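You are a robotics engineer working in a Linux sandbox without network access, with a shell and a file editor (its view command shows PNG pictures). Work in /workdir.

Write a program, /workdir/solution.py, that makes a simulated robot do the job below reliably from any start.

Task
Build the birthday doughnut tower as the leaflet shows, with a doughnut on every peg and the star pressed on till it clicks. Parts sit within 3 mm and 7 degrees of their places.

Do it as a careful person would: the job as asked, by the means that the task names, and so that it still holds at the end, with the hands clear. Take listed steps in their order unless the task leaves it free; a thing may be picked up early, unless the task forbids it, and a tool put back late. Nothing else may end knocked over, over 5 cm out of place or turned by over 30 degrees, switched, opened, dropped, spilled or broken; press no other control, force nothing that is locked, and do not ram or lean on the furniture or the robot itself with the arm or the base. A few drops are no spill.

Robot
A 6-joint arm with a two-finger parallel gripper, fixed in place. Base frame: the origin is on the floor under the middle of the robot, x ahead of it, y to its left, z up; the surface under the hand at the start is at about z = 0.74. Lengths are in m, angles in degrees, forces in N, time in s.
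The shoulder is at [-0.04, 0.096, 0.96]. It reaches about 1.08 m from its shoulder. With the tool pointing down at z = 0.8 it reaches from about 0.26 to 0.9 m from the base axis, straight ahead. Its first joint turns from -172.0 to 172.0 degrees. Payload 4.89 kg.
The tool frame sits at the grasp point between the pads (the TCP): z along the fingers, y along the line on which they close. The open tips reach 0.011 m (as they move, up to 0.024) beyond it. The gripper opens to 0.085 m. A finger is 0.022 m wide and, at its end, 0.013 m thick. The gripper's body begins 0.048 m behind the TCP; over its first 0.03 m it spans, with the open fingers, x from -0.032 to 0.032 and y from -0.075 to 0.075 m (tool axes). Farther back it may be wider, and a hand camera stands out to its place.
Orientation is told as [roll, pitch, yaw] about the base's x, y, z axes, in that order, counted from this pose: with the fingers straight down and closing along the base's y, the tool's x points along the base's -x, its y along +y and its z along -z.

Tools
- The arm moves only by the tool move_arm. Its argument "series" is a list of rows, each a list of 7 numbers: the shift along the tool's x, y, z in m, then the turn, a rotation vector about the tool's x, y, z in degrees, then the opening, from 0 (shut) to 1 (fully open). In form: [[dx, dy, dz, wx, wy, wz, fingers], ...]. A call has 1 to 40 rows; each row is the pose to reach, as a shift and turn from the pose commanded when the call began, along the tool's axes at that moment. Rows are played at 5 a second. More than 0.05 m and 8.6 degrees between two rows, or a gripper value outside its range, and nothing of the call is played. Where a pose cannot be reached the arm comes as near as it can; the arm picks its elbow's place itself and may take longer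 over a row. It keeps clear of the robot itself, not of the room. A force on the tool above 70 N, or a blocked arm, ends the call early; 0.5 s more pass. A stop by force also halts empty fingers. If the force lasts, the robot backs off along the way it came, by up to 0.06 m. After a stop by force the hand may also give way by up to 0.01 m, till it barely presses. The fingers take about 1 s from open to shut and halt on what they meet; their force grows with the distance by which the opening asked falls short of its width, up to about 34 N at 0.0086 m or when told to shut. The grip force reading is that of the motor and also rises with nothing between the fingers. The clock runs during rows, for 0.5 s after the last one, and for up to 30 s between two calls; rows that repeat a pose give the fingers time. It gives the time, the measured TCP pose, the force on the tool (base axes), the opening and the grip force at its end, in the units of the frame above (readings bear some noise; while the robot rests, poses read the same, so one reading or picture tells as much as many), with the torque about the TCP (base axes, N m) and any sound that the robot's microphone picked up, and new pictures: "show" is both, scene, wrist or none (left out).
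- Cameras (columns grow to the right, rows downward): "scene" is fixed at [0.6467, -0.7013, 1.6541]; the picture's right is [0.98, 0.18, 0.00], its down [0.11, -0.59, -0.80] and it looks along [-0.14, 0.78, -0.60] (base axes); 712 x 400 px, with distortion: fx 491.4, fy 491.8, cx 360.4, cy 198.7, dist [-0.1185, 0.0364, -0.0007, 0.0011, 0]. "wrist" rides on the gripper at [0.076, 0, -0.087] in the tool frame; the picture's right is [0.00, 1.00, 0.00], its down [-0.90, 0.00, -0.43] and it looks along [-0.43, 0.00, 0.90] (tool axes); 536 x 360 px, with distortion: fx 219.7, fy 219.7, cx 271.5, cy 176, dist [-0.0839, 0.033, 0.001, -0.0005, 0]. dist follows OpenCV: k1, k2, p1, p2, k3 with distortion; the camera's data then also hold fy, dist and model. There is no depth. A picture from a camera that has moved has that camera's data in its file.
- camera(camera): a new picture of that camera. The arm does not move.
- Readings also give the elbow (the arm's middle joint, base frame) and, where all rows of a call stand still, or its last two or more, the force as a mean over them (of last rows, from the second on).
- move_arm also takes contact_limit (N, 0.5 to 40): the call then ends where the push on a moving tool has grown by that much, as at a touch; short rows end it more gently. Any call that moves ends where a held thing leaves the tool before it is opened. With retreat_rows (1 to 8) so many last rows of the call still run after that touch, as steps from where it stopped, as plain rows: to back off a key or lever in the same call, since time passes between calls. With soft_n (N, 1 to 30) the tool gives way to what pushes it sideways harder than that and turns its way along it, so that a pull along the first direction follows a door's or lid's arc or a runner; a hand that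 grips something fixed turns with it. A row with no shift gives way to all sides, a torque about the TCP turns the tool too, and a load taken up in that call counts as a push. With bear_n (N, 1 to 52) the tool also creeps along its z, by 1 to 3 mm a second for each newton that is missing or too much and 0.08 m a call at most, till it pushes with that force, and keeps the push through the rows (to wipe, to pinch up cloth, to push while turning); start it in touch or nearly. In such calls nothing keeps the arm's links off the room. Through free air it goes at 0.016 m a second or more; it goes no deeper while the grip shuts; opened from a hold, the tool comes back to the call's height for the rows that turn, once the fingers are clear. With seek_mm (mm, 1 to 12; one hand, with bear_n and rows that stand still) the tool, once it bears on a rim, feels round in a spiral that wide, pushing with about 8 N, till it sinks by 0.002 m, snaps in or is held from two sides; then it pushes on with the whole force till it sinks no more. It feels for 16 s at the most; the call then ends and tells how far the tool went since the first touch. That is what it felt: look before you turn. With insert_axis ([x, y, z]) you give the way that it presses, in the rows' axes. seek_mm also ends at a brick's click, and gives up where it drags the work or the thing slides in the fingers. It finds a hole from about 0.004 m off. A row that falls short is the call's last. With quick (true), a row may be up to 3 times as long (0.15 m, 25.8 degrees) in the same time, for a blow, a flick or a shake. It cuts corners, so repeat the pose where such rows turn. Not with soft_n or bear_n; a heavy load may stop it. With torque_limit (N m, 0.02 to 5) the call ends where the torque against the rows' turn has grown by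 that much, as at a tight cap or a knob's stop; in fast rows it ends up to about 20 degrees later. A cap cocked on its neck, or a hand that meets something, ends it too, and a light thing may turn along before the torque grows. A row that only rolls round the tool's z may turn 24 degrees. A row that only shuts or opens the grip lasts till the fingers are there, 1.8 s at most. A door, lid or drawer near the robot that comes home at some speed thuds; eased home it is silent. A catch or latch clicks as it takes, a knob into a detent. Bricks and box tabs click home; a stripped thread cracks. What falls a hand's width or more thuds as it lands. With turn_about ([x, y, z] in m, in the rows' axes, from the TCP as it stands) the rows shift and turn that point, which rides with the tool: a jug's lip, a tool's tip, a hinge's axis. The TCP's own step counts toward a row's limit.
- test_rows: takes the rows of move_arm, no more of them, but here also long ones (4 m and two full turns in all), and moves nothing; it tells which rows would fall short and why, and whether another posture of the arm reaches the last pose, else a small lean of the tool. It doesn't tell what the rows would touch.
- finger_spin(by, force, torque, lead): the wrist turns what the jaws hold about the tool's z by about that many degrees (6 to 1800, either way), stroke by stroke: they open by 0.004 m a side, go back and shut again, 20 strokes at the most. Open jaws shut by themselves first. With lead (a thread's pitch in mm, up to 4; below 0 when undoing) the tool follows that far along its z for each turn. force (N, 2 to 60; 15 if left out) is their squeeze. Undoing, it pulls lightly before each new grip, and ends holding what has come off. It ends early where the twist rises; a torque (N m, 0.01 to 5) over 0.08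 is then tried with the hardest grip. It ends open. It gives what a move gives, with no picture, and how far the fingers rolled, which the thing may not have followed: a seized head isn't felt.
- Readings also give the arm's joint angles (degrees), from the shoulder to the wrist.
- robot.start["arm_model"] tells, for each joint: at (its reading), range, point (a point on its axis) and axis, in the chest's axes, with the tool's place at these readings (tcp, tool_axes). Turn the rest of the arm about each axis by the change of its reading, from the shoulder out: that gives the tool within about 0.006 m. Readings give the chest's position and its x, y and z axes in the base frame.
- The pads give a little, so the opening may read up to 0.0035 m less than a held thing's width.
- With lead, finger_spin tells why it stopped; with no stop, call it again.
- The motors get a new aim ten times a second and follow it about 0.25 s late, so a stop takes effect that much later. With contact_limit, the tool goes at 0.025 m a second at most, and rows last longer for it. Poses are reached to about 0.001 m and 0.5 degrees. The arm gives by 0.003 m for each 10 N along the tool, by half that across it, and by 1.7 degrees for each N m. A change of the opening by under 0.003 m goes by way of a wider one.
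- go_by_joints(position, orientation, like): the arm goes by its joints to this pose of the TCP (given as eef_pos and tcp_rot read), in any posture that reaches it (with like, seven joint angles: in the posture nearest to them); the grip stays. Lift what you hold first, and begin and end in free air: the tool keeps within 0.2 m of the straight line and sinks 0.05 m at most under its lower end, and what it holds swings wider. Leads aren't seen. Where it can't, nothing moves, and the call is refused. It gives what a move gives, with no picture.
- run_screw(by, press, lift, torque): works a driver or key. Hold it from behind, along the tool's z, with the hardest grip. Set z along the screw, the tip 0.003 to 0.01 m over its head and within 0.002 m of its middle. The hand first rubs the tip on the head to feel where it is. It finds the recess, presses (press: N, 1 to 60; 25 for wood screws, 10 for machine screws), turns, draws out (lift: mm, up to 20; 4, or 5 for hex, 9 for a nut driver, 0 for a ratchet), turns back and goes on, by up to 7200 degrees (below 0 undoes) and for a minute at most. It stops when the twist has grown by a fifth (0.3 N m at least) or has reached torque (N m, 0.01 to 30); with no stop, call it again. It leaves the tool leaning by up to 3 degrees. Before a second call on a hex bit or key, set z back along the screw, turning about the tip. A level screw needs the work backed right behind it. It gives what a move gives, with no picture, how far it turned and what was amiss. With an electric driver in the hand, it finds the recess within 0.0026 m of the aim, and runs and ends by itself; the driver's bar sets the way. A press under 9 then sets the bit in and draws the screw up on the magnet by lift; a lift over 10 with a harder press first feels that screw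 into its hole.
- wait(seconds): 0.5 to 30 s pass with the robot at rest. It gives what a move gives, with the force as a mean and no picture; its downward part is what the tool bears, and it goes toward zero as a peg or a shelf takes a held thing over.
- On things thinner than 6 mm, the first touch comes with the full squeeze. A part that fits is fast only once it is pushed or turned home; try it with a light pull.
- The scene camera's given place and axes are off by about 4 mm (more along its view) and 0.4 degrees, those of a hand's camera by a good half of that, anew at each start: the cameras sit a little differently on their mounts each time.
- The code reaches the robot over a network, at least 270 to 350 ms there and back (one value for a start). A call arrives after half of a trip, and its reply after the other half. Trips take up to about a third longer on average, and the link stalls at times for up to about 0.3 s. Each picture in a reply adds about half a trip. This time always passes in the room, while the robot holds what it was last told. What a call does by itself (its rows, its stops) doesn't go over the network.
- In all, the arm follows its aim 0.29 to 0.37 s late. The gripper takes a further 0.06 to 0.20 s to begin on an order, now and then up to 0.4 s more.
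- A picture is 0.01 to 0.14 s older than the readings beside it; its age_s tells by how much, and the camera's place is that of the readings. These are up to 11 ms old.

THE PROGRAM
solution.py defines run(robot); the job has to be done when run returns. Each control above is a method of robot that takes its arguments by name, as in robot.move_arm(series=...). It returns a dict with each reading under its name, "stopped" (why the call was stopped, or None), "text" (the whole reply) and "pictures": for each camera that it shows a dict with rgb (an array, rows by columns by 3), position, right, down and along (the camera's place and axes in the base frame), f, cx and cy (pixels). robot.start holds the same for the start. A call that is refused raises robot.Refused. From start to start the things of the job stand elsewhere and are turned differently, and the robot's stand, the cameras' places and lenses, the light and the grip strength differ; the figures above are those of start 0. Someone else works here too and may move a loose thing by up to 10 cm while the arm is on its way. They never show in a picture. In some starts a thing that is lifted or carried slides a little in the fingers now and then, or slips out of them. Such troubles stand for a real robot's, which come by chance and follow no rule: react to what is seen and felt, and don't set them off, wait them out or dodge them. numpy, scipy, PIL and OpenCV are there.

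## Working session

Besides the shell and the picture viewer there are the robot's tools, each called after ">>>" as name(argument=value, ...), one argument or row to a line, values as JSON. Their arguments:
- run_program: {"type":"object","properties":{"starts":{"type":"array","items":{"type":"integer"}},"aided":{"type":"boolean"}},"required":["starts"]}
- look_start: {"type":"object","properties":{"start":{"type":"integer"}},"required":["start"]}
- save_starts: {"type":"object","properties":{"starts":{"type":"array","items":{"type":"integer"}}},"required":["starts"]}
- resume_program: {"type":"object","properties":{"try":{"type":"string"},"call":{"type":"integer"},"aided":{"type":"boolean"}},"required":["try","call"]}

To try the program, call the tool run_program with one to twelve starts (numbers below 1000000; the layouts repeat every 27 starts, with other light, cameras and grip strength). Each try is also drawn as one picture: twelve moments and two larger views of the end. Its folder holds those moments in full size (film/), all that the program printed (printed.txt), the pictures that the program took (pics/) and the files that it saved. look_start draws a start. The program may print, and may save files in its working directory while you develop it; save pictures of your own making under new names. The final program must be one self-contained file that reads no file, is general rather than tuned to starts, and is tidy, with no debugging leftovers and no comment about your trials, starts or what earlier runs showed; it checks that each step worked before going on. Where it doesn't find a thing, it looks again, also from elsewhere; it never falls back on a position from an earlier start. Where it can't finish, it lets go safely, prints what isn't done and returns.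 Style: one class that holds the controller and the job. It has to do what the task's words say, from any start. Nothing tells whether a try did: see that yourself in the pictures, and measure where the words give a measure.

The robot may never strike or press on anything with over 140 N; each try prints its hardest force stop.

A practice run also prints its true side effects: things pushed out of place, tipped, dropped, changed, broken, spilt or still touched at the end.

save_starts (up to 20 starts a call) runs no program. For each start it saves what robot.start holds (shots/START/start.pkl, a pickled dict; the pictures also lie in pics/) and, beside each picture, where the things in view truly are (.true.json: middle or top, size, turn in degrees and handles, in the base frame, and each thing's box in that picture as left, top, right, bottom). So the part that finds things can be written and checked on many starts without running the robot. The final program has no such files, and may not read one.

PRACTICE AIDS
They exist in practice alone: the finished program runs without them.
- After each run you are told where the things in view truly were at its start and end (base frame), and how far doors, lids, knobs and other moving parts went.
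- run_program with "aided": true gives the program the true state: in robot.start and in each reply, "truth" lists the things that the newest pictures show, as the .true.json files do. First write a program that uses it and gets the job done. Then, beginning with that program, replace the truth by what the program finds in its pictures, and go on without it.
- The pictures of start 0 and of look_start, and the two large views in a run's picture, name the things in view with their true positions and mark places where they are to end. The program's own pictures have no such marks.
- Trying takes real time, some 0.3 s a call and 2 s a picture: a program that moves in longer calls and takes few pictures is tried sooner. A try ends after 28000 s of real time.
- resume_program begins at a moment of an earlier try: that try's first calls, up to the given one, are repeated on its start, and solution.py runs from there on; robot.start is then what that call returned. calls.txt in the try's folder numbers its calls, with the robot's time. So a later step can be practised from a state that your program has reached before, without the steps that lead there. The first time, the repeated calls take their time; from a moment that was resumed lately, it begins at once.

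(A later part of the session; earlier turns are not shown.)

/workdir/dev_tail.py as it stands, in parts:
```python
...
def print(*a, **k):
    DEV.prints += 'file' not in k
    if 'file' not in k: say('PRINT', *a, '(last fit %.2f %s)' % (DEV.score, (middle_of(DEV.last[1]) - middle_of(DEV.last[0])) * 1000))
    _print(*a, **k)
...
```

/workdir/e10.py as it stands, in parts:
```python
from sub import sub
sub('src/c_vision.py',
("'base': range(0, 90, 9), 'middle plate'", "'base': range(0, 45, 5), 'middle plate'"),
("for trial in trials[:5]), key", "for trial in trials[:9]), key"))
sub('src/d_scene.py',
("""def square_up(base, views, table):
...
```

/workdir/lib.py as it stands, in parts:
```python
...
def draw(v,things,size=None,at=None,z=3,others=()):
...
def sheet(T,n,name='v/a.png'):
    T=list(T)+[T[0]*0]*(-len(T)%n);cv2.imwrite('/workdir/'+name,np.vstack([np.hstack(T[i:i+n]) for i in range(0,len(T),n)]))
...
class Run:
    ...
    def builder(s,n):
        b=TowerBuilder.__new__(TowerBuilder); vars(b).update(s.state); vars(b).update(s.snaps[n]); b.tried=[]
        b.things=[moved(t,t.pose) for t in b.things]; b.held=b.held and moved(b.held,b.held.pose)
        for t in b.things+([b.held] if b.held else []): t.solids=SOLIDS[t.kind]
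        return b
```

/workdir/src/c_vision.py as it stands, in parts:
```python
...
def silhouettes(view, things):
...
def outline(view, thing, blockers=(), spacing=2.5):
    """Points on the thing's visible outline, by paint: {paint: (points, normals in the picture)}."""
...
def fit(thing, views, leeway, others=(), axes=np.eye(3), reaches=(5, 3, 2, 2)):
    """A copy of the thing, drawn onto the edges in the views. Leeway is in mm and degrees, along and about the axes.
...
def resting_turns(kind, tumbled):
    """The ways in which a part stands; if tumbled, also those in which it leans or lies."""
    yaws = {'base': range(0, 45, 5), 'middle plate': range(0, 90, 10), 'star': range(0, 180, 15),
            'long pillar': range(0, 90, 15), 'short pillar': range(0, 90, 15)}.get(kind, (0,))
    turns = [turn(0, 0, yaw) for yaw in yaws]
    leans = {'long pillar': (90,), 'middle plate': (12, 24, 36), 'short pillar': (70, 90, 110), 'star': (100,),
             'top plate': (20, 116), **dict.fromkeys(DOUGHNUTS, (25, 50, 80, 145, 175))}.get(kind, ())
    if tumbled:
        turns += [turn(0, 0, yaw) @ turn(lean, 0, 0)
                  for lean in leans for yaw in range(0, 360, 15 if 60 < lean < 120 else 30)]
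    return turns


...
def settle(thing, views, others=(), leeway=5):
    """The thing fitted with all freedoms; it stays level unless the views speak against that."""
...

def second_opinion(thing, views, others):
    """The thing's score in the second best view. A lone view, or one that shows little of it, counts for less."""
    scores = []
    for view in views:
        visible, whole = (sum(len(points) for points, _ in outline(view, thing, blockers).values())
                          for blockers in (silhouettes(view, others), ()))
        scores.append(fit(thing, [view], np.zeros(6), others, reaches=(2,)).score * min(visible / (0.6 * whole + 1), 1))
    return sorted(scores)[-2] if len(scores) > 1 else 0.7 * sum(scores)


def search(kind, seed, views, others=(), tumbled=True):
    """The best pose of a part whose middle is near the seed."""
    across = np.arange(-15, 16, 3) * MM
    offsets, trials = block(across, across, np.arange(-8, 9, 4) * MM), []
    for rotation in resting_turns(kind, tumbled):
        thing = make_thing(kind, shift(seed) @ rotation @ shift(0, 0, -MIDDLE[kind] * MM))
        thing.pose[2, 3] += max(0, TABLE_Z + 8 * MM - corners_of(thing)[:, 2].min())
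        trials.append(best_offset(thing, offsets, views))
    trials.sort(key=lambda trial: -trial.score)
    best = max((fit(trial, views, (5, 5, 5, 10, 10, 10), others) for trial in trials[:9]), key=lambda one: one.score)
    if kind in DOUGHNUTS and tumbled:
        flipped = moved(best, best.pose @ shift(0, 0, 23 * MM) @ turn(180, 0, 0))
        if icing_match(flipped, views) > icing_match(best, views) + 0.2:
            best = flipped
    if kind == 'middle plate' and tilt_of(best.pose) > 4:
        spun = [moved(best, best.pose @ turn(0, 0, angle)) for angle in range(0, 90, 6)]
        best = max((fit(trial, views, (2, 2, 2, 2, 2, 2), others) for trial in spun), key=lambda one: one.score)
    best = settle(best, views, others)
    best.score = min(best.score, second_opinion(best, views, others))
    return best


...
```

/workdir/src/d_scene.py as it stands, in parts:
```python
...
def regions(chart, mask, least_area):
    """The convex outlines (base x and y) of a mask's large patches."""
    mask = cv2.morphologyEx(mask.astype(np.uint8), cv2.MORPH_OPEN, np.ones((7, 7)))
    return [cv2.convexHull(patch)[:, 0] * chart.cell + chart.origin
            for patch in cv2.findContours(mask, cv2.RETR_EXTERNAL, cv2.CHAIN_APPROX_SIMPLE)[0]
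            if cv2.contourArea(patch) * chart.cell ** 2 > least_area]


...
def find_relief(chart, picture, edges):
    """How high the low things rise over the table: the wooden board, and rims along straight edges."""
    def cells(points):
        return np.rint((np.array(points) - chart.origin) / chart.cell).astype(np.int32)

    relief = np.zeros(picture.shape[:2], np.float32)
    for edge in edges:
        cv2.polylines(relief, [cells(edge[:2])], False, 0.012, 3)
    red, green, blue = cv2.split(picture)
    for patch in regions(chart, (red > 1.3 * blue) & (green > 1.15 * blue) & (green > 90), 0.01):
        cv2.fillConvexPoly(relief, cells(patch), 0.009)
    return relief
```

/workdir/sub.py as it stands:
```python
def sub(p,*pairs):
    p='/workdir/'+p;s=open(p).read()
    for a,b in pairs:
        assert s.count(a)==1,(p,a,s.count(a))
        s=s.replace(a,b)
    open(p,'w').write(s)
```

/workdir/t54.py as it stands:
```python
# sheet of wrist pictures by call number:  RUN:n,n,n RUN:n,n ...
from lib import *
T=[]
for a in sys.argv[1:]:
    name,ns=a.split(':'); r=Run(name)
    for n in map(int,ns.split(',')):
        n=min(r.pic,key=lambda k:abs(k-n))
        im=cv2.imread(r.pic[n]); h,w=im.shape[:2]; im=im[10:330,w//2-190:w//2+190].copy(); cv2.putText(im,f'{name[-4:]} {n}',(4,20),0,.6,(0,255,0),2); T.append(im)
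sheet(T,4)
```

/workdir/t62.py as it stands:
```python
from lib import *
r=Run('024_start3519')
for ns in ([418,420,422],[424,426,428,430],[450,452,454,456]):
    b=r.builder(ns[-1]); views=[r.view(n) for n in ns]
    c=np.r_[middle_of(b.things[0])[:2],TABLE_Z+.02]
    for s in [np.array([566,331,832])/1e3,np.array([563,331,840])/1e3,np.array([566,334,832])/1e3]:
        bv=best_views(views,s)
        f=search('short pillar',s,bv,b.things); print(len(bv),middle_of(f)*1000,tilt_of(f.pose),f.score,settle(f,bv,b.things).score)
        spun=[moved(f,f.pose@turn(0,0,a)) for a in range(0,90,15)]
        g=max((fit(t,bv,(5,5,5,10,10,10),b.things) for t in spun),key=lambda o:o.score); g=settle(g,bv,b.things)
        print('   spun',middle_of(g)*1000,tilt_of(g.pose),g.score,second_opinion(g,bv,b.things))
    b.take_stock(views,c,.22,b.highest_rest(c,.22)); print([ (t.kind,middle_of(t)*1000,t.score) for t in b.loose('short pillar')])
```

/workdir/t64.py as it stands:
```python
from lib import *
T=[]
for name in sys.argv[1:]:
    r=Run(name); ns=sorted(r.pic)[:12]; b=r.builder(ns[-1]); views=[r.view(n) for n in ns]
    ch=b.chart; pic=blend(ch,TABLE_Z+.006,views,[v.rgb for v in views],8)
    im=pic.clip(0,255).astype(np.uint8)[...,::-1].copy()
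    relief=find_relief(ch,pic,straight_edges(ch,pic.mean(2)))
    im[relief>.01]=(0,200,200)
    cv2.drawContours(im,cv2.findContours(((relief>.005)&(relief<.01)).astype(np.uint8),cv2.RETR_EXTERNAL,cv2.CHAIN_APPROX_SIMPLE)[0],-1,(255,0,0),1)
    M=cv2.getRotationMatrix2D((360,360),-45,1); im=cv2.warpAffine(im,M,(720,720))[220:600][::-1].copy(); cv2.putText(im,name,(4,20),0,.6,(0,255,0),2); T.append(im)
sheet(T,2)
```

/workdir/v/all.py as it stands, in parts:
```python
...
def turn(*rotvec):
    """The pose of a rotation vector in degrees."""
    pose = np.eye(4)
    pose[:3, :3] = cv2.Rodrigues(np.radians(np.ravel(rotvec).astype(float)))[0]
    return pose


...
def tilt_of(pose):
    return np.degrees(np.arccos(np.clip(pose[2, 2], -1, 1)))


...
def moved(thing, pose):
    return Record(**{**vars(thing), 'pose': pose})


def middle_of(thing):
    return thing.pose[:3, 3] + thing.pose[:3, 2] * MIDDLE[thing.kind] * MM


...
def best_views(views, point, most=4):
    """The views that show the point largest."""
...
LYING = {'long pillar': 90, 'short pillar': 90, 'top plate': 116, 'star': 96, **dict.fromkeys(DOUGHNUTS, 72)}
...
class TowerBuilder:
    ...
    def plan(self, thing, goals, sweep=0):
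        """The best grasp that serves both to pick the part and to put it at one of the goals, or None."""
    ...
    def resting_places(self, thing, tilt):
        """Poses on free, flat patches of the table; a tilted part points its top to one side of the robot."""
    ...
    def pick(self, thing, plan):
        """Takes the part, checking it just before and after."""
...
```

View /workdir/v/a.png

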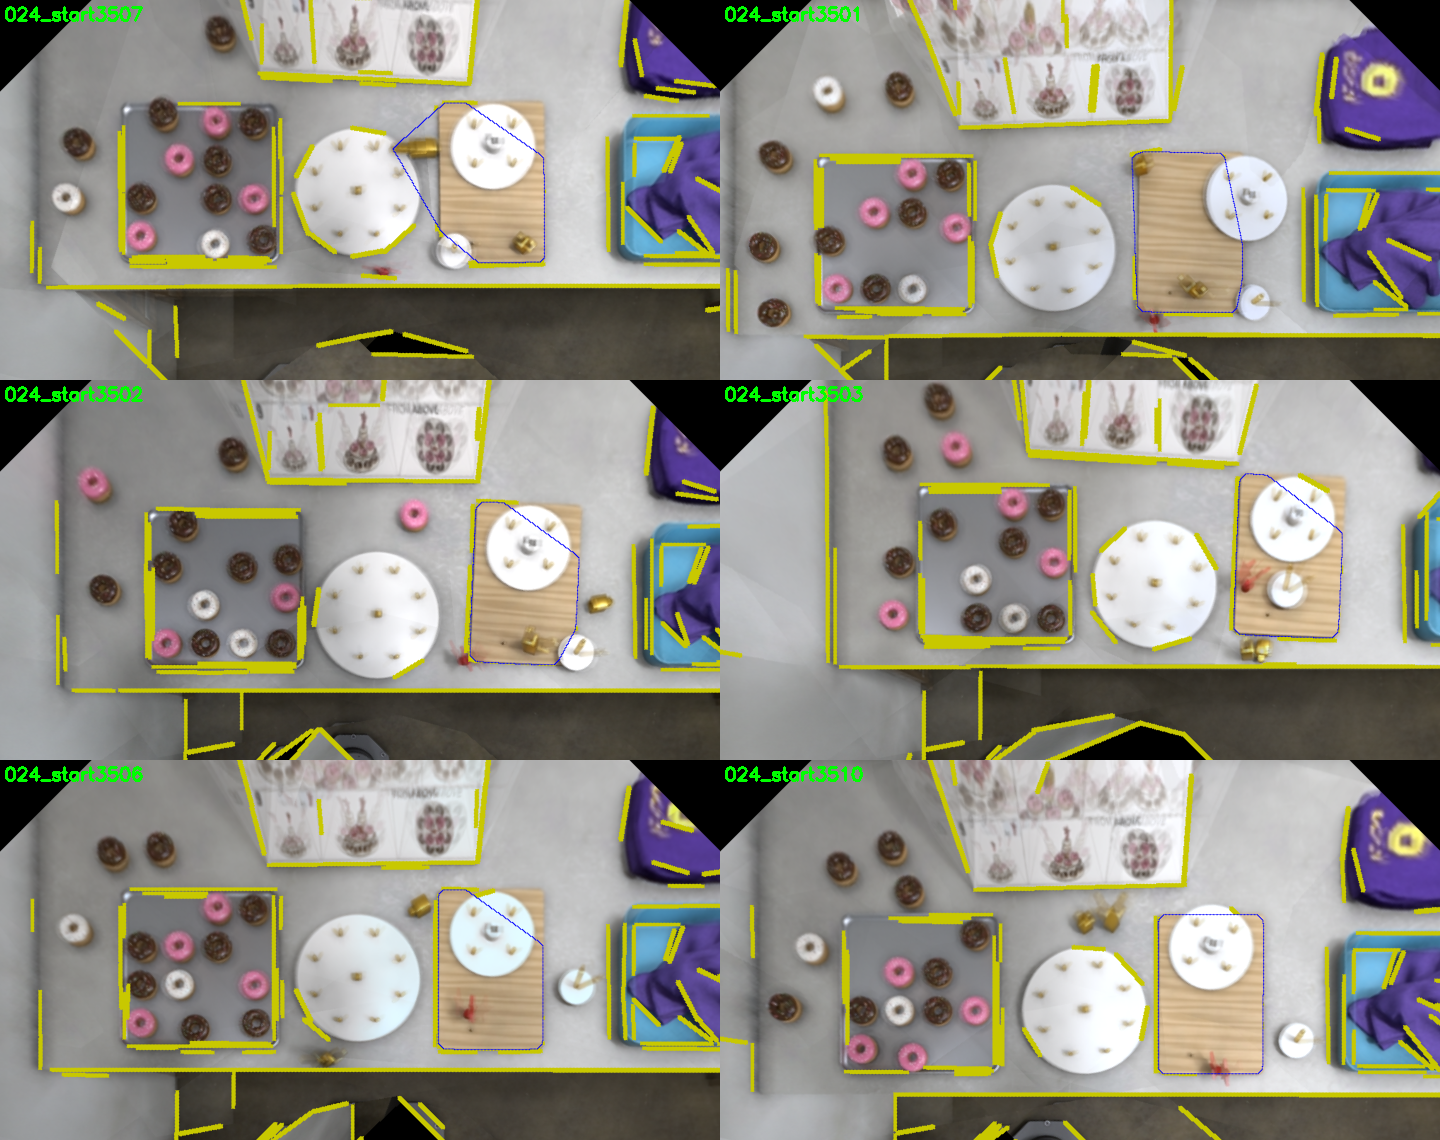

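```bash
cd /workdir && grep -n -A62 "DROPPED white" runs/024_start3501/dev.txt | cut -c1-200 | head -75; python t54.py 024_start3501:506,508,510,512,514,516,522,526,530,534,540,550
```

```text
243:490  1423  167 DROPPED white row 9 20 [213.8 526.6 948.2] to tower 169
244-490  1423  167 PRINT Setback: the white slipped out of the fingers. (last fit 0.36 [ 0.3 -0.1  0.6])
245-490  1423  167   HUNT white [array([214.1, 527. , 935.3])]
246-496  1445  168 stock [492, 494, 496] [214.1 527. ] lacking {}
247-496  1445  168     white [182.5 543.1 757.2] tilt 0 score 0.82 
248-496  1445  169   PUSH False white [182.5 543.1 757.2] -> [182.5 543.1 757.2] tilt 0
249-496  1445  169 plan white [182.5 543.1 757.2] cost 0.0+0.1+0.0 w 55/71/64 tilts 0 0 tcp [ 0.   0.  24.7]
250-499  1454  169   standoff score 0.84 [-0.1  0.  -0.4] 
251-503  1464  169   grip w 54.6 d [-0.   0.   0.8] [ 0.   0.1 -0. ] score 0.34 
252:506  1472  169 DROPPED white row 19 20 [ 363.5  445.6 1053.1] to tower 2
253-506  1472  169 PRINT Setback: the white slipped out of the fingers. (last fit 0.34 [0.  0.  0.1])
254-506  1472  169   HUNT white [array([ 363.2,  445.3, 1039.6])]
255-512  1494  180 stock [508, 510, 512] [363.2 445.3] lacking {}
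256-512  1494  180     white [362.7 431.6 925.6] tilt 85 score 0.53 
257-520  1527  181 stock [514, 516, 518, 520] [361.8 445.7] lacking {}
258-539  1579  186 stock [523, 525, 527, 529, 531, 533, 535, 537, 539] [413.5 421.3] lacking {}
259-539  1579  186     star [405.2 203.5 775.6] tilt 0 score 0.66 
260-539  1579  186     white [365.  430.7 926.3] tilt 82 score 0.62 
261-545  1604  203 stock [541, 543, 545] [365.  430.7] lacking {}
262-545  1604  203     white [361.4 447.9 901.6] tilt 33 score 0.48 
263-545  1604  203   sits False white 0 [ 4.2 -6.8 14.1] tilt 33 yaw 19.0 score 0.48 
264-545  1604  203 plan white [361.4 447.9 901.6] cost 0.0+0.3+0.0 w 55/71/64 tilts 33 0 tcp [ 0.   0.  24.7]
265-548  1630  203   standoff score 0.51 [-1.1  2.6  0.1] 
266-551  1639  203 STOPPED stopped in row 12: the held thing left the tool; the commanded pose is now the measured one [0.6, -0.8, -0.6]
267-551  1639  203 PRINT Setback: the white slipped out of the fingers. (last fit 0.51 [-1.1  2.6  0.1])
268-551  1639  203   HUNT white [array([361. , 448.3, 986.6])]
269-557  1661  215 stock [553, 555, 557] [361.  448.3] lacking {'white': 1}
270-565  1696  234 stock [559, 561, 563, 565] [361.8 445.7] lacking {}
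271-565  1696  234     white [366.2 432.2 921.1] tilt 82 score 0.50 
272-581  1756  255 stock [567, 569, 571, 573, 575, 577, 579, 581] [413.5 421.3] lacking {}
273-581  1756  255     star [404.9 203.5 775.6] tilt 0 score 0.68 
274-581  1756  255     white [540.4 632.1 768.6] tilt 54 score 0.50 
275-587  1796  267 stock [583, 585, 587] [540.4 632.1] lacking {}
276-587  1796  267     white [443.6 518.6 767.6] tilt 81 score 0.60 
277-587  1796  268 plan white [443.6 518.6 767.6] NONE
278-593  1825  269 stock [589, 591, 593] [261.3 972.4] lacking {}
279-593  1825  269     white [260.7 973.2 752.7] tilt 0 score 0.85 
280-593  1825  271 plan white [443.6 518.6 767.6] NONE
281-593  1825  271 plan white [260.7 973.2 752.7] cost 1.9+0.3+0.3 w 55/71/64 tilts 30 30 tcp [-3.5  0.  27.6]
282-596  1834  271   standoff score 0.90 [-0.1  0.1 -0.1] 
283-600  1843  271   grip w 54.5 d [0.4 0.  0.7] [ 0.  0. -0.] score 0.18 
284-603  1853  272   grip w 53.7 d [-0. -0. -0.] [ 0.  -0.1 -0. ] score 0.33 
285-603  1853  272   tower True score 0.73 [0.2 0.9]
286-605  1859  272   lower 3 N: 23.7 [-0.1  0.1] [0.8, 0.4, 0.5]
287-606  1860  272   lower 6 N: 23.6 [-0.1  0. ] [0.0, 0.9, 0.9]
288-616  1894  274   LOCATE score 0.74 [ 0.1 -0.4] [0. 0.] ERR [-0.2 -0.3 -0.2] tilt 0/0 yaw 0.1
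289-619  1906  274   grip w 53.7 d [-0.2  0.  -0.4] [ 0.   0.1 -0. ] score 0.33 
290-619  1906  275   tower True score 0.73 [0.4 0.9]
291-621  1912  275   lower 3 N: 24.5 [-0.2 -0.3] [-0.2, 0.9, -0.4]
292-622  1914  275   lower 6 N: 24.3 [-0.2 -0.3] [0.2, 0.1, 0.3]
293-632  1948  276   LOCATE score 0.75 [ 0.  -0.5] [0. 0.] ERR [-0.2 -0.3 -0.2] tilt 0/0 yaw 0.1
294-632  1948  276 PRINT Setback: the white would not go into its place. (last fit 0.75 [ 0.  -0.5  0. ])
295-637  1962  277   grip w 53.7 d [ 0.1 -0.   0.2] [ 0.  -0.1 -0. ] score 0.23 
296-639  1967  277   lower 3 N: 9.2 [-0.3 -0.7] [-1.3, 0.0, 0.0]
297-648  1993  278 stock [644, 646, 648] [549.3 350.4] lacking {}
298-648  1993  278     white [549.6 349.9 761.7] tilt 0 score 0.89 
299-648  1993  278 plan white [549.6 349.9 761.7] cost 0.0+0.0+0.0 w 55/71/64 tilts 0 0 tcp [ 0.   0.  24.7]
300-651  2003  279   standoff score 0.85 [ 0.2  0.2 -0.3] 
301-655  2012  279   grip w 53.4 d [-0.1  0.  -0. ] [0.  0.2 0. ] score 0.24 
302-658  2023  279   grip w 53.4 d [-0.   0.   0.6] [0.  0.1 0. ] score 0.35 
303-658  2023  280   tower True score 0.73 [-0.1 -0.5]
304-660  2029  280   lower 3 N: 23.7 [ 0.7 -0.1] [0.4, -0.4, 1.4]
305-661  2030  280   lower 6 N: 23.7 [0.9 0.1] [0.1, 0.7, 0.9]
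306-671  2064  282   LOCATE score 0.76 [ 0.  -0.6] [0. 0.] ERR [-0.2 -0.3 -0.2] tilt 0/0 yaw 0.1
307-674  2075  282   grip w 53.4 d [-0.   0.  -0.1] [ 0.   0.2 -0. ] score 0.31 
308-674  2075  282   tower True score 0.74 [-0.1 -0.3]
309-676  2081  282   lower 3 N: 23.7 [ 0.5 -0. ] [-0.9, 0.3, 0.7]
310-677  2083  282   lower 6 N: 23.6 [0.7 0.1] [0.4, -0.9, 1.9]
311-687  2116  284   LOCATE score 0.76 [ 0.  -0.6] [0. 0.] ERR [-0.2 -0.3 -0.2] tilt 0/0 yaw 0.1
312-687  2116  284 PRINT Setback: the white would not go into its place. (last fit 0.76 [ 0.  -0.6  0. ])
313-692  2129  284   grip w 53.4 d [-0.  -0.   2.6] [0.  0.3 0. ] score 0.24 
314-694  2134  284   lower 3 N: 9.2 [-0.5 -0.4] [0.2, -0.2, -0.1]
```

View /workdir/v/a.png

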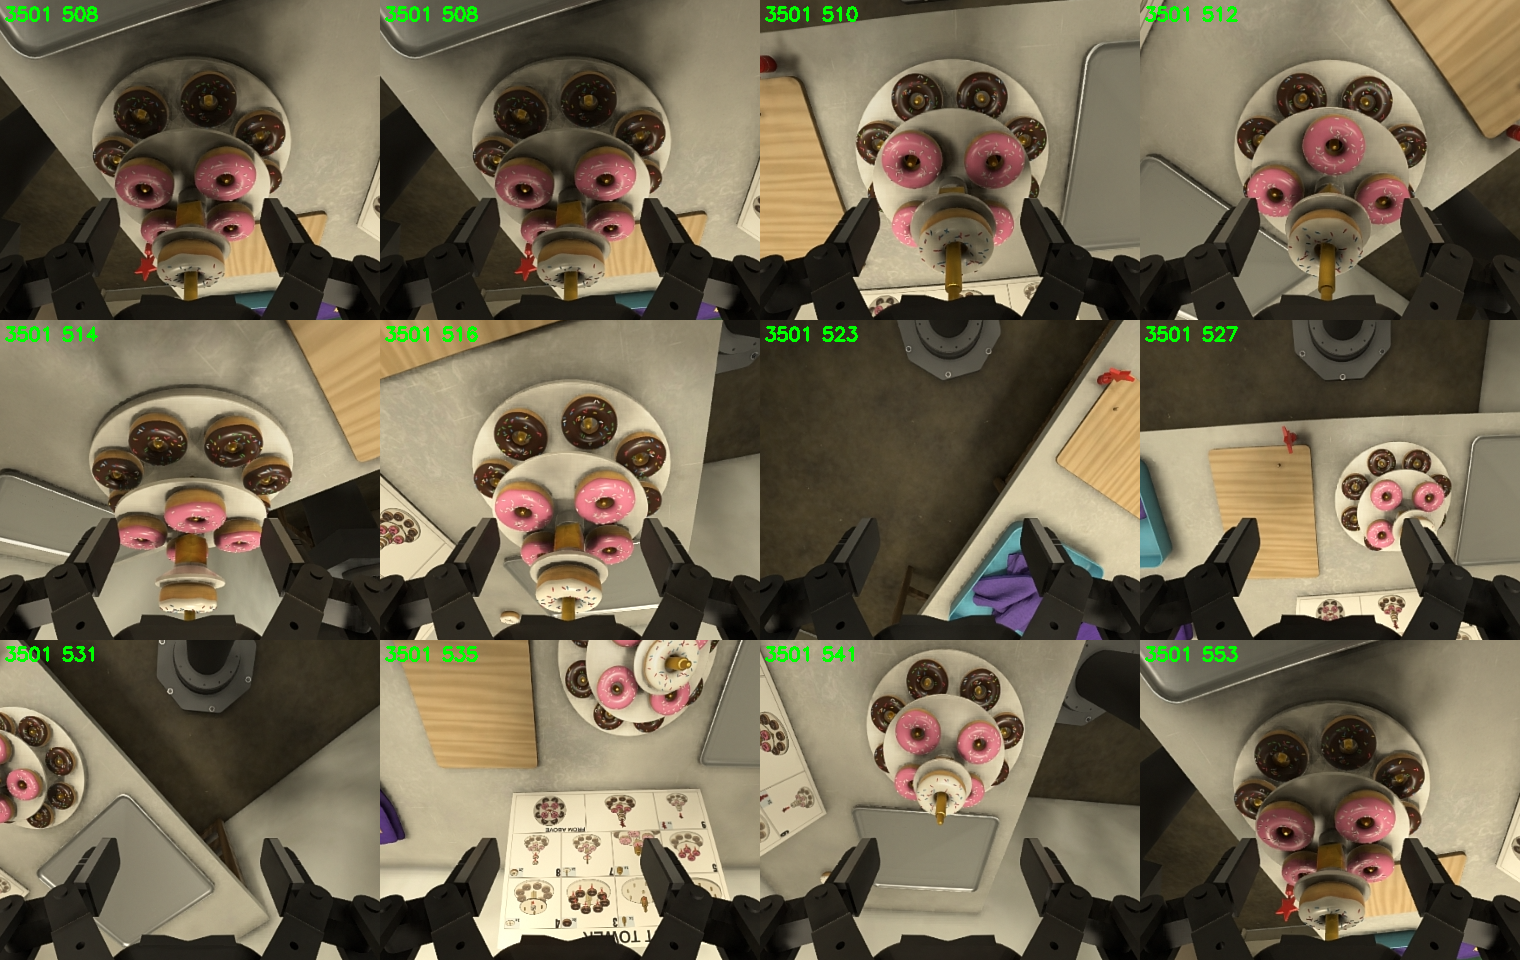

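```bash
cd /workdir && cp -r src v/src_024 && cat > e30.py <<'E'
from sub import sub
sub('src/c_vision.py',
('''def second_opinion(thing, views, others):
    """The thing's score in the second best view. A lone view, or one that shows little of it, counts for less."""
    scores = []
    for view in views:''','''def cross_checked(thing, views, others):
    """The thing settled, with no better score than its second best view gives.

    A lone view, or one that shows little of it, counts for less.
    """
    thing, scores = settle(thing, views, others), []
    for view in views:'''),
('''    return sorted(scores)[-2] if len(scores) > 1 else 0.7 * sum(scores)
''','''    thing.score = min(thing.score, sorted(scores)[-2] if len(scores) > 1 else 0.7 * sum(scores))
    return thing
'''),
('''    if kind == 'middle plate' and tilt_of(best.pose) > 4:
        spun = [moved(best, best.pose @ turn(0, 0, angle)) for angle in range(0, 90, 6)]
        best = max((fit(trial, views, (2, 2, 2, 2, 2, 2), others) for trial in spun), key=lambda one: one.score)
    best = settle(best, views, others)
    best.score = min(best.score, second_opinion(best, views, others))
    return best
''','''    if kind == 'middle plate' and tilt_of(best.pose) > 4:
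        spun = [moved(best, best.pose @ turn(0, 0, angle)) for angle in range(0, 90, 6)]
        best = max((fit(trial, views, (2, 2, 2, 2, 2, 2), others) for trial in spun), key=lambda one: one.score)
    return cross_checked(best, views, others)
'''),
('''    trials.sort(key=lambda trial: -trial.score)
    best = max((fit(trial, views, (5, 5, 5, 10, 10, 10), others) for trial in trials[:9]), key=lambda one: one.score)
''','''    trials = sorted(trials, key=lambda trial: -trial.score)[:9]
    if kind.endswith('pillar'):
        trials += [moved(trial, trial.pose @ turn(0, 0, roll))
                   for trial in trials if tilt_of(trial.pose) > 4 for roll in (30, 60)]
    best = max((fit(trial, views, (5, 5, 5, 10, 10, 10), others) for trial in trials), key=lambda one: one.score)
'''),
("'short pillar': (70, 90, 110)","'short pillar': (60, 90, 120)"))
sub('src/d_scene.py',
('''    for patch in regions(chart, (red > 1.3 * blue) & (green > 1.15 * blue) & (green > 90), 0.01):
        cv2.fillConvexPoly(relief, cells(patch), 0.009)
''','''    for patch in regions(chart, (red > 1.3 * blue) & (red < 2.1 * blue) & (green > np.maximum(1.15 * blue, 90)), 0.01):
        cv2.fillConvexPoly(relief, cells(cv2.boxPoints(cv2.minAreaRect(patch.astype(np.float32)))), 0.009)
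'''))
E
python e30.py && sed -i 's/,second_opinion(g,bv,b.things))/,cross_checked(g,bv,b.things).score)/' t62.py && python t62.py; python t64.py 024_start3507 024_start3501 024_start3502 024_start3503 024_start3511 024_start3515 024_start3517 024_start3519
```

```text
3 [560.35 329.33 833.67] 121.6308419540142 0.22611764705197268 0.45852556064998823
   spun [560.33 329.35 833.62] 121.42399178025343 0.48227158482637206 0.22970053862281425
3 [560.35 329.33 833.67] 121.6308419540142 0.22611764705197268 0.45852556064998823
   spun [560.33 329.35 833.62] 121.42399178025343 0.48227158482637206 0.22970053862281425
3 [560.35 329.33 833.67] 121.6308419540142 0.22611764705197268 0.45852556064998823
   spun [560.33 329.35 833.62] 121.42399178025343 0.48227158482637206 0.22970053862281425
[]
3 [560.44 329.49 833.7 ] 121.91771592619497 0.21621127178886565 0.4413820057990151
   spun [560.45 328.99 833.61] 121.4667392344233 0.4799090359605281 0.2345220530329304
3 [563.35 326.07 836.31] 60.31455390583943 0.40464643325317534 0.848774632828013
   spun [563.35 326.02 836.34] 60.20133391412648 0.8522555766065979 0.40513272275194506
3 [563.34 325.97 836.27] 59.91469909454211 0.4082714854881921 0.8438350226260857
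   spun [563.32 326.03 836.2 ] 59.49996651989564 0.8442932758374978 0.3835632284567717
[]
3 [563.39 325.8  836.27] 61.34081020159639 0.412300419427385 0.8360921245245115
   spun [563.32 325.78 836.22] 61.13317641154262 0.8501153925218845 0.4469082275660639
3 [563.39 325.8  836.27] 61.34081020159639 0.412300419427385 0.8360921245245115
   spun [563.32 325.78 836.22] 61.13317641154262 0.8501153925218845 0.4469082275660639
3 [563.39 325.8  836.27] 61.34081020159639 0.412300419427385 0.8360921245245115
   spun [563.32 325.78 836.22] 61.13317641154262 0.8501153925218845 0.4469082275660639
[]
```

View /workdir/v/a.png

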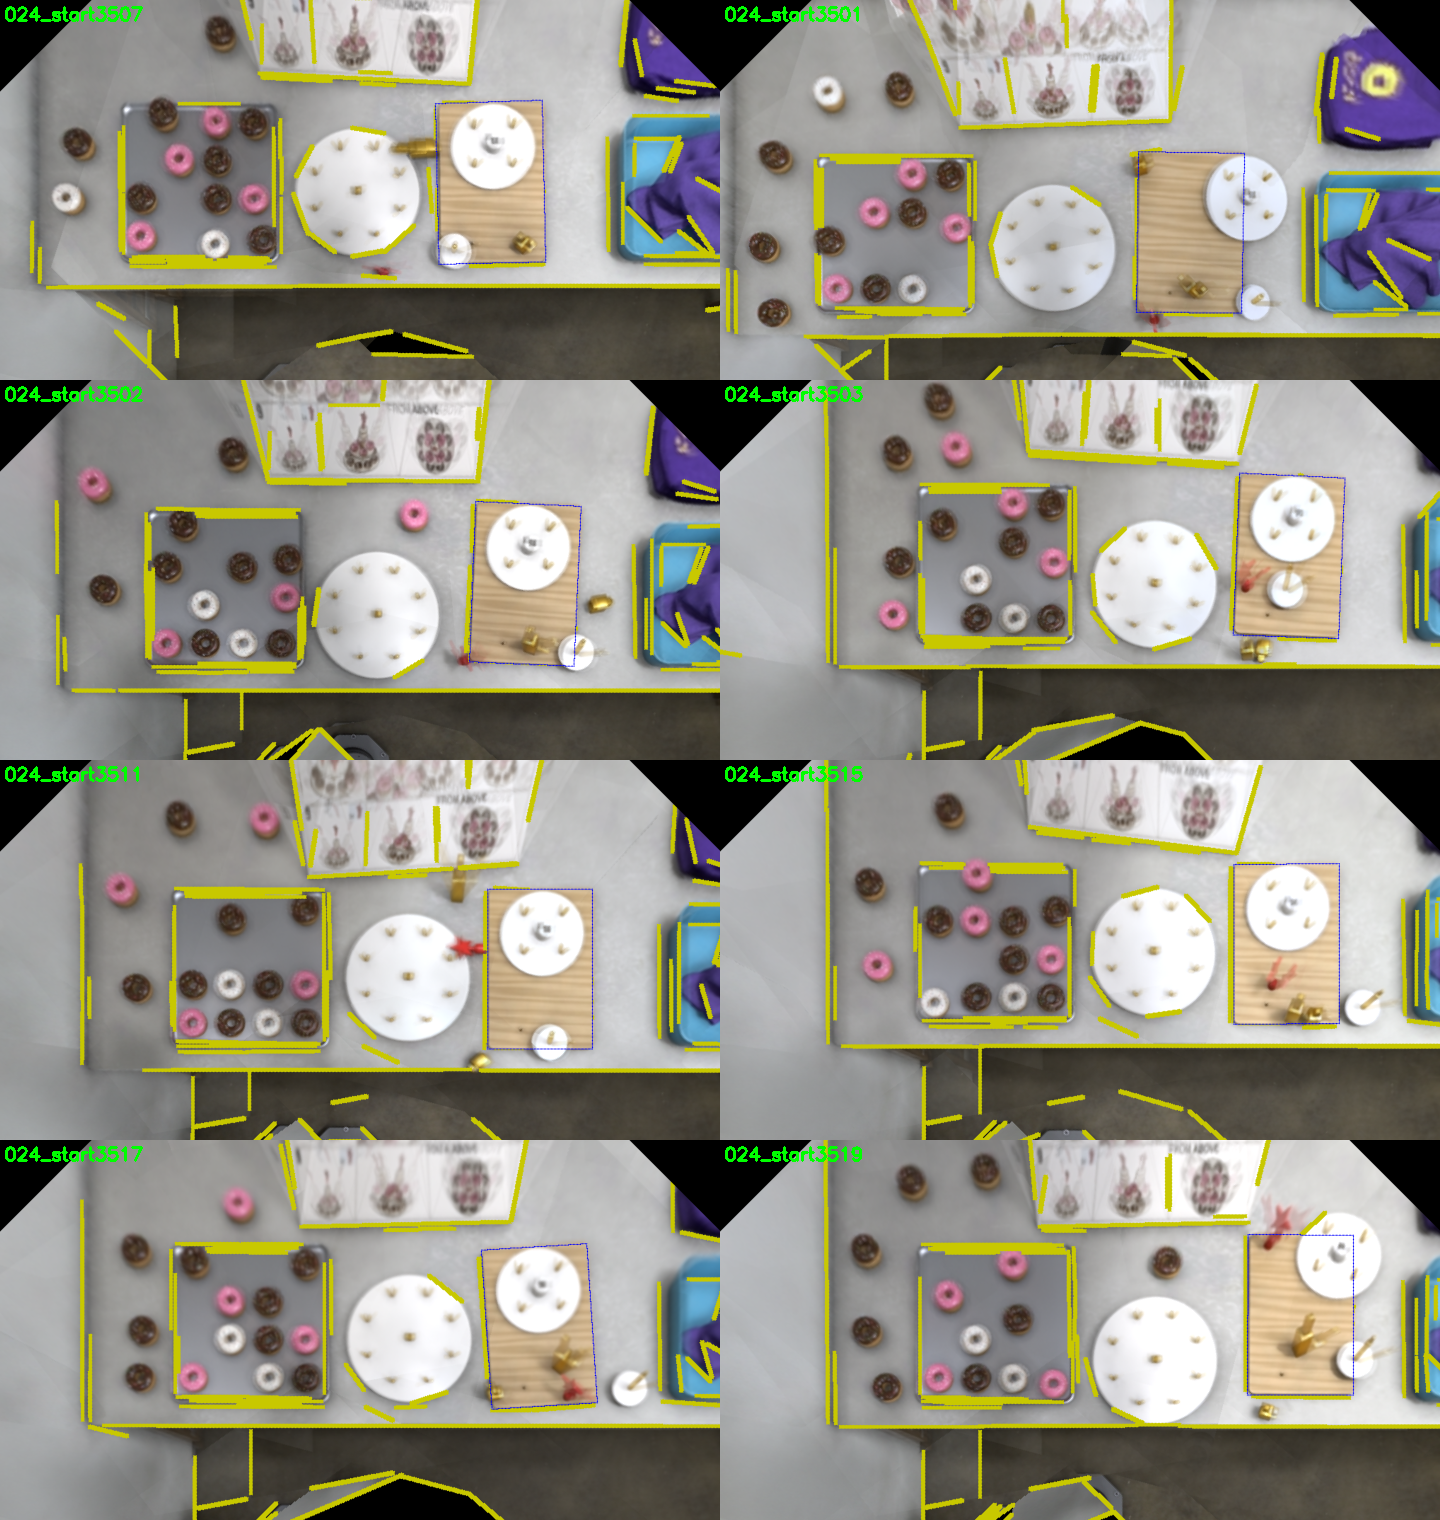

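```bash
cd /workdir && sed -n 1,120p src/c_vision.py; cat > t65.py <<'E'
from lib import *
r=Run('024_start3519'); T=[]
for ns in ([418,420,422],[424,426,428,430]):
    b=r.builder(ns[-1]); views=[r.view(n) for n in ns]
    if ns[0]==418:
        bb=r.builder(430); vv=[r.view(n) for n in (424,426,428,430)]; s=np.array([563,331,840])/1e3
        f=search('short pillar',s,best_views(vv,s),bb.things)
    print([v.n for v in best_views(views,middle_of(f))])
    for view in views:
        vis,wh=(sum(len(p) for p,_ in outline(view,f,bl).values()) for bl in (silhouettes(view,b.things),()))
        print(view.n,vis,wh,fit(f,[view],np.zeros(6),b.things,reaches=(2,)).score); T.append(draw(view,[f],360,z=4,others=b.things))
sheet(T,4)
E
python t65.py
```

```text
# ---------------------------------------------------------------- pictures
# A view holds an undistorted, white-balanced picture, the camera's pose and lens, and a mask of the hand.

# For each paint, a mix of red, green and blue that is higher inside the outline than outside.
EDGE_MIX = {'gold': (0.55, 0, -1), 'plate': (0, 0, 1), 'red': (0.5, -1, 0), 'dough': (0.8, 0, -1),
            'chocolate': (0.3, -0.8, -0.3), 'pink': (0.6, -1, 0.3), 'white': (-0.3, 0.3, 0.6)}
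# A pale part in shadow is darker than its ground; such an edge counts for this much.
SHADED = 0.5


def make_view(shot, gain, mount, tool, opening):
    lens = np.array([[shot['f'], 0, shot['cx']], [0, shot.get('fy', shot['f']), shot['cy']], [0, 0, 1]])
    ideal = np.array([[shot['f'], 0, shot['cx']], [0, shot['f'], shot['cy']], [0, 0, 1]])
    source = cv2.initUndistortRectifyMap(lens, np.array(shot.get('dist', [0.0] * 5)), None, ideal,
                                         shot['rgb'].shape[1::-1], cv2.CV_32FC2)[0]
    rgb = cv2.remap(shot['rgb'].astype(np.float32), source, None, cv2.INTER_CUBIC).clip(0, 255) * gain
    axes = Rotation.from_matrix(np.transpose([shot['right'], shot['down'], shot['along']]))
    given = shift(shot['position']) @ turn(axes.as_rotvec(degrees=True))
    view = Record(rgb=rgb, given=given, pose=given @ mount, focal=shot['f'], centre=ideal[:2, 2], tool=tool,
                  clear=np.pad(np.ones(np.subtract(rgb.shape[:2], 10), np.float32), 5), tints={}, layers={})
    mask_out(view, [apply(tool, corners) for corners in finger_corners(round(opening / MM))])
    return view


def mask_out(view, point_sets):
    for points in point_sets:
        corners = silhouette(view, points).corners.round().astype(np.int32)
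        cv2.fillConvexPoly(view.clear, corners, 0)
        cv2.polylines(view.clear, [corners], True, 0, 4)


def white_balance(views):
    """The gains that make the table's grey neutral, at a fixed brightness."""
    pixels = np.vstack([view.rgb[:200:4, ::4].reshape(-1, 3) for view in views])
    low, high = np.percentile(pixels.mean(1), (40, 90))
    pixels = pixels[(pixels.mean(1) > low) & (pixels.mean(1) < high)]
    return np.float32(170 / np.median(pixels.mean(1)) / np.median(pixels / pixels.mean(1, keepdims=True), axis=0))


def project(view, points):
    local = (points - view.pose[:3, 3]) @ view.pose[:3, :3]
    return local[..., :2] / np.maximum(local[..., 2:], 1e-3) * view.focal + view.centre


def sample(image, pixels, outside=0.0):
    """The image's values at pixels (rows, columns, 2)."""
    return cv2.remap(image, pixels.astype(np.float32), None, cv2.INTER_LINEAR, borderValue=outside)


def tint(view, paint):
    """How much each pixel looks like a paint, from 0 to 1."""
    if paint not in view.tints:
        red, green, blue = cv2.split(view.rgb)
        warm, yellow = (red - green) / (red + green + 12), (green - blue) / (green + blue + 12)
        view.tints[paint] = {
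            'gold': lambda: ramp(yellow - 0.6 * warm, 0.17, 0.31) * ramp(warm, -0.02, 0.04),
            'red': lambda: ramp(warm, 0.3, 0.48) * ramp(yellow, -0.12, -0.06) * ramp(red, 30, 55),
            'pink': lambda: ramp(warm, 0.08, 0.2) * ramp(-yellow, 0, 0.06) * ramp(red / (blue + 1), 1.0, 1.2),
            'chocolate': lambda: ramp(warm, 0.03, 0.12) * ramp(-green, -85, -60) * ramp(yellow, -0.04, 0.02),
            'dough': lambda: ramp(warm, 0.07, 0.12) * ramp(yellow, 0.12, 0.22) * ramp(green / (red + 1), 0.55, 0.63),
            'white': lambda: ramp(green, 40, 80) * ramp(-abs(warm), -0.1, -0.06) * ramp(-abs(yellow), -0.2, -0.12),
            'plate': lambda: ramp(green, 30, 60) * ramp(-abs(warm), -0.1, -0.06) * ramp(-abs(yellow), -0.15, -0.09),
        }[paint]().astype(np.float32)
    return view.tints[paint]


def layers(view, paint):
    """Two channels: the paint's edge mix, and how well a pixel suits the inside of its outline."""
    if paint not in view.layers:
        view.layers[paint] = cv2.merge([view.rgb @ np.float32(EDGE_MIX[paint]), tint(view, paint)])
    return view.layers[paint]


def silhouette(view, points):
    """The order of the points on their outline in the picture, its corners and outward normals."""
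    pixels = project(view, points)
    order = cv2.convexHull(pixels.astype(np.float32), returnPoints=False).ravel()
    corners = pixels[order]
    sides = np.roll(corners, -1, 0) - corners
    lengths = np.maximum(np.hypot(*sides.T), 1e-9)
    return Record(order=order, corners=corners, lengths=lengths, normals=sides[:, ::-1] * [1, -1] / lengths[:, None],
                  low=corners.min(0) - 2, high=corners.max(0) + 2, height=points[:, 2].mean())


def silhouettes(view, things):
    shapes = []
    for thing in things:
        if (middle_of(thing) - view.pose[:3, 3]) @ view.pose[:3, 2] > 0.03:
            for piece in thing.solids:
                shapes.append(silhouette(view, apply(thing.pose, piece.points)))
                shapes[-1].paint = piece.paint
    return shapes


def outline(view, thing, blockers=(), spacing=2.5):
    """Points on the thing's visible outline, by paint: {paint: (points, normals in the picture)}."""
    shapes, found = silhouettes(view, [thing]), {}
    for piece, shape in zip(thing.solids, shapes):
        ends = np.r_[0, np.cumsum(shape.lengths)]
        steps = np.arange(0.5, ends[-1] + 0.5, max(spacing, ends[-1] * spacing / 400)).clip(max=ends[-1] - 1e-9)
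        side = np.searchsorted(ends, steps, 'right') - 1
        share = ((steps - ends[side]) / shape.lengths[side])[:, None]
        first, second = piece.points[shape.order[side]], piece.points[np.roll(shape.order, -1)[side]]
        points = apply(thing.pose, first + (second - first) * share)
        pixels = project(view, points)
        seen = sample(view.clear, pixels[None])[0] > 0.99
        for other in (*shapes, *blockers):
            hides = other.paint == shape.paint or other.height > shape.height - 4 * MM
            if other is not shape and hides and (other.low < shape.high).all() and (shape.low < other.high).all():
                seen &= (pixels @ other.normals.T - (other.corners * other.normals).sum(1)).max(1) > 1.5
        if seen.any():
            found.setdefault(piece.paint, []).append((points[seen], shape.normals[side][seen]))
    return {paint: tuple(map(np.vstack, zip(*parts))) for paint, parts in found.items()}


def find_edges(view, paint, pixels, normals, reach):
    """Where the paint's edge lies along each normal (pixels), and how clear it is (0 to 1)."""
    steps = np.arange(-reach - 2.5, reach + 2.51, 0.25)
[420, 418, 422]
418 17 60 0.8945463952055713
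420 29 57 0.8010726618928447
422 11 40 0.6346922000249227
[428, 430, 424]
424 11 40 0.6396207090687513
426 24 48 0.42414612763823095
428 28 57 0.8664217727536574
430 18 60 0.8317732239093049
```

View /workdir/v/a.png

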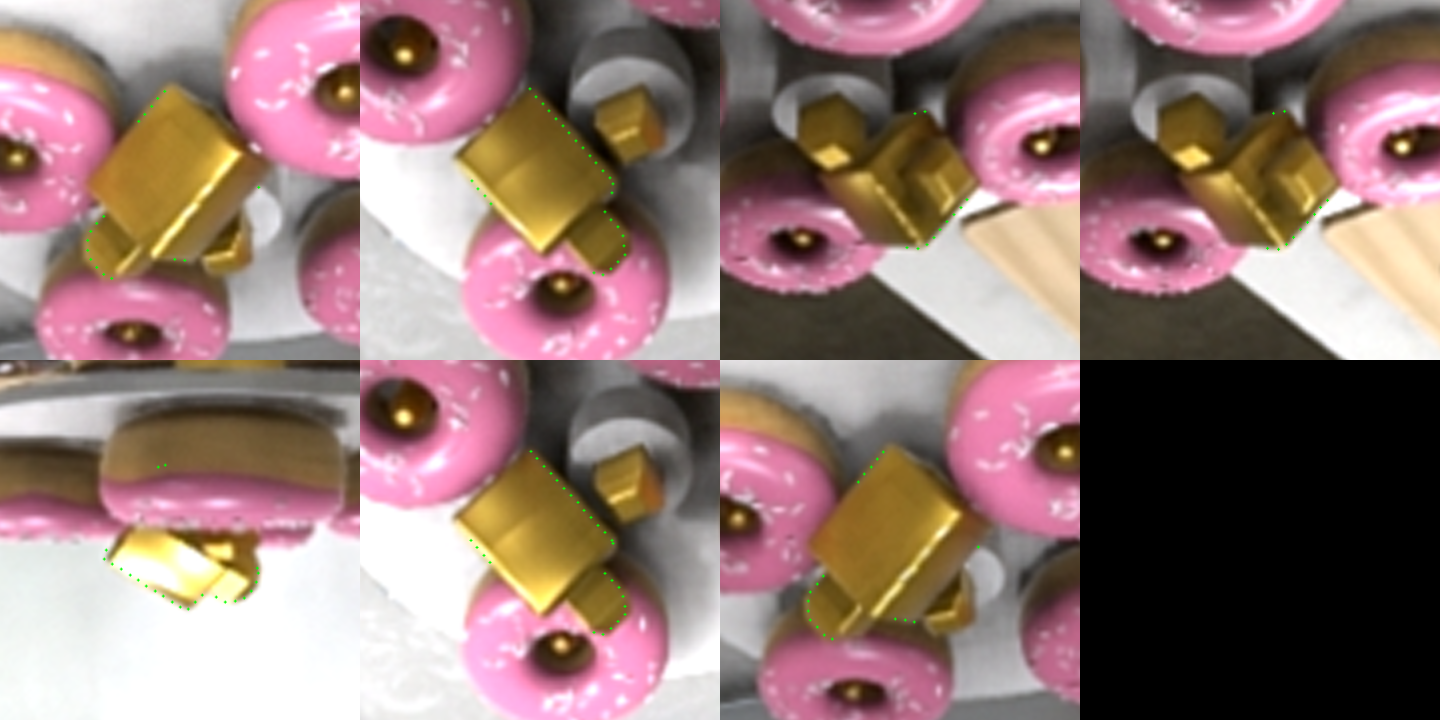

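```bash
cd /workdir && cat t58.py t59.py t60.py | head -90; cat > t66.py <<'E'
from lib import *
r=Run('024_start3519')
b=r.builder(430); vv=[r.view(n) for n in (424,426,428,430)]; s=np.array([563,331,840])/1e3
th=search('short pillar',s,best_views(vv,s),b.things); b.things.append(th); b.tier=[0]; kind=th.kind
for name,goals in (('goal',b.goals(kind)[0]),('up',b.resting_places(th,0)),('lying',b.resting_places(th,LYING.get(kind,0)))):
    p=b.plan(th,goals); print(name,len(goals),p and (p.grasp.cost,p.pick.cost,p.put.cost))
E
python t66.py
```

```text
# phantom benchmark: search round the tower for a part that is not there; keep all candidates with features
from lib import *
import re
from multiprocessing import Pool
def job(d):
    r=Run(d[5:]); ks=sorted(r.snaps); out=[]
    L=open(d+'/dev.txt').read().split('\n')
    for after,kinds in (('chocolate',('middle plate','pink','short pillar')),('pink',('white','short pillar','top plate')),('top plate',('white','star')),('white',('star',))):
        ns=[int(l.split()[0]) for l in L if 'sits True '+after in l]
        if not ns: continue
        n=ns[-1]; i=ks.index(n); views=[r.view(k) for k in ks[i-2:i+1]]
        for kind in kinds:
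            b=r.builder(n); real=[t for t in b.things if t.kind==kind]; b.things=[t for t in b.things if t.kind!=kind]
            c=np.r_[middle_of(b.things[0])[:2],TABLE_Z+.02]; chart=make_chart(c,.2,3*MM); hi=b.highest_rest(c,.2)
            for mark in MARKS[kind]:
                for s in [s for s in seeds(mark,views,chart,hi,b.things) if b.is_vacant(kind,s) and best_views(views,s)][:4]:
                    bv=best_views(views,s); f=search(kind,s,bv,b.things)
                    if f.score>.3: out.append((d,n,f,min(np.linalg.norm(middle_of(t)-middle_of(f)) for t in real),[v.n for v in bv]))
    return out
if __name__=='__main__':
    with Pool(2) as p: R=sum(p.map(job,sorted(glob.glob('runs/021_start*'))),[])
    pickle.dump(R,open('v/phantoms.pkl','wb')); print(len(R))
from lib import *
R=pickle.load(open('v/phantoms.pkl','rb')); runs={}
def count(view,thing,blockers): return sum(len(p) for p,_ in outline(view,thing,blockers).values())
rows=[]
for d,n,f,dist,ns in R:
    r=runs.setdefault(d,None) or Run(d[5:]); runs[d]=r
    b=r.builder(n); b.things=[t for t in b.things if t.kind!=f.kind]; views=[r.view(k) for k in ns]
    mid=middle_of(f); rests=corners_of(f)[:,2].min()<TABLE_Z+.025 or gap_between(f,solids_of(b.things))<.01
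    if not(rests and b.is_vacant(f.kind,mid)) or f.score<.4: continue
    sh=sorted(count(v,f,silhouettes(v,b.things))/max(count(Record(**{**vars(v),'clear':None}),f,()),1) for v in views)
    per=sorted(fit(f,[v],np.zeros(6),b.things,reaches=(2,)).score for v in views)
    deep=gap_between(f,[s for s in solids_of(b.things) if s.paint!='gold'])
    rows.append((dist>.015,f.kind,f.score,tilt_of(f.pose),sh[-2:] ,per[-2:],deep*1e3,(corners_of(f)[:,2].min()-TABLE_Z)*1e3,dist*1e3))
for x in sorted(rows,key=lambda x:(x[0],x[1],-x[2])): print('PH ' if x[0] else 'ok ','%-13s %.2f tilt %3.0f'%x[1:4],'share',np.round(x[4],2),'per',np.round(x[5],2),'deep %.0f low %.0f dist %.0f'%x[6:])
from lib import *
R=pickle.load(open('v/phantoms.pkl','rb')); runs={}; o={0:[],1:[]}
for d,n,f,dist,ns in R:
    r=runs.setdefault(d,None) or Run(d[5:]); runs[d]=r
    b=r.builder(n); b.things=[t for t in b.things if t.kind!=f.kind]; views=[r.view(k) for k in ns]
    rests=corners_of(f)[:,2].min()<TABLE_Z+.025 or gap_between(f,solids_of(b.things))<.01
    if rests and b.is_vacant(f.kind,middle_of(f)) and f.score>.4: o[dist>.015].append((round(min(f.score,second_opinion(f,views,b.things)),2),f.kind))
print('real',sorted(o[0])[:10]); print('phantom',sorted(o[1])[-10:])
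goal 1 None
up 6 None
lying 6 None
```

```bash
cd /workdir && sed -i 's/round(min(f.score,second_opinion(f,views,b.things)),2)/round(cross_checked(f,views,b.things).score,2)/' t60.py && python t60.py && sed -i 's/min(visible \/ (0.6 \* whole + 1), 1)/min(visible \/ (0.5 * whole + 1), 1)/' src/c_vision.py && python t60.py
```

```text
real [(np.float64(0.48), 'short pillar'), (np.float64(0.51), 'short pillar'), (np.float64(0.57), 'star'), (np.float64(0.58), 'short pillar'), (np.float64(0.59), 'short pillar'), (np.float64(0.59), 'short pillar'), (np.float64(0.6), 'short pillar'), (np.float64(0.6), 'star'), (np.float64(0.6), 'top plate'), (np.float64(0.61), 'pink')]
phantom [(np.float64(0.35), 'white'), (np.float64(0.36), 'white'), (np.float64(0.38), 'white'), (np.float64(0.38), 'white'), (np.float64(0.38), 'white'), (np.float64(0.42), 'short pillar'), (np.float64(0.44), 'top plate'), (np.float64(0.45), 'white'), (np.float64(0.52), 'white'), (np.float64(0.64), 'white')]
real [(np.float64(0.48), 'short pillar'), (np.float64(0.57), 'star'), (np.float64(0.58), 'short pillar'), (np.float64(0.59), 'short pillar'), (np.float64(0.59), 'short pillar'), (np.float64(0.6), 'short pillar'), (np.float64(0.6), 'star'), (np.float64(0.6), 'top plate'), (np.float64(0.61), 'pink'), (np.float64(0.61), 'short pillar')]
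phantom [(np.float64(0.38), 'white'), (np.float64(0.39), 'white'), (np.float64(0.41), 'white'), (np.float64(0.42), 'short pillar'), (np.float64(0.43), 'white'), (np.float64(0.44), 'top plate'), (np.float64(0.45), 'white'), (np.float64(0.48), 'white'), (np.float64(0.52), 'white'), (np.float64(0.64), 'white')]
```

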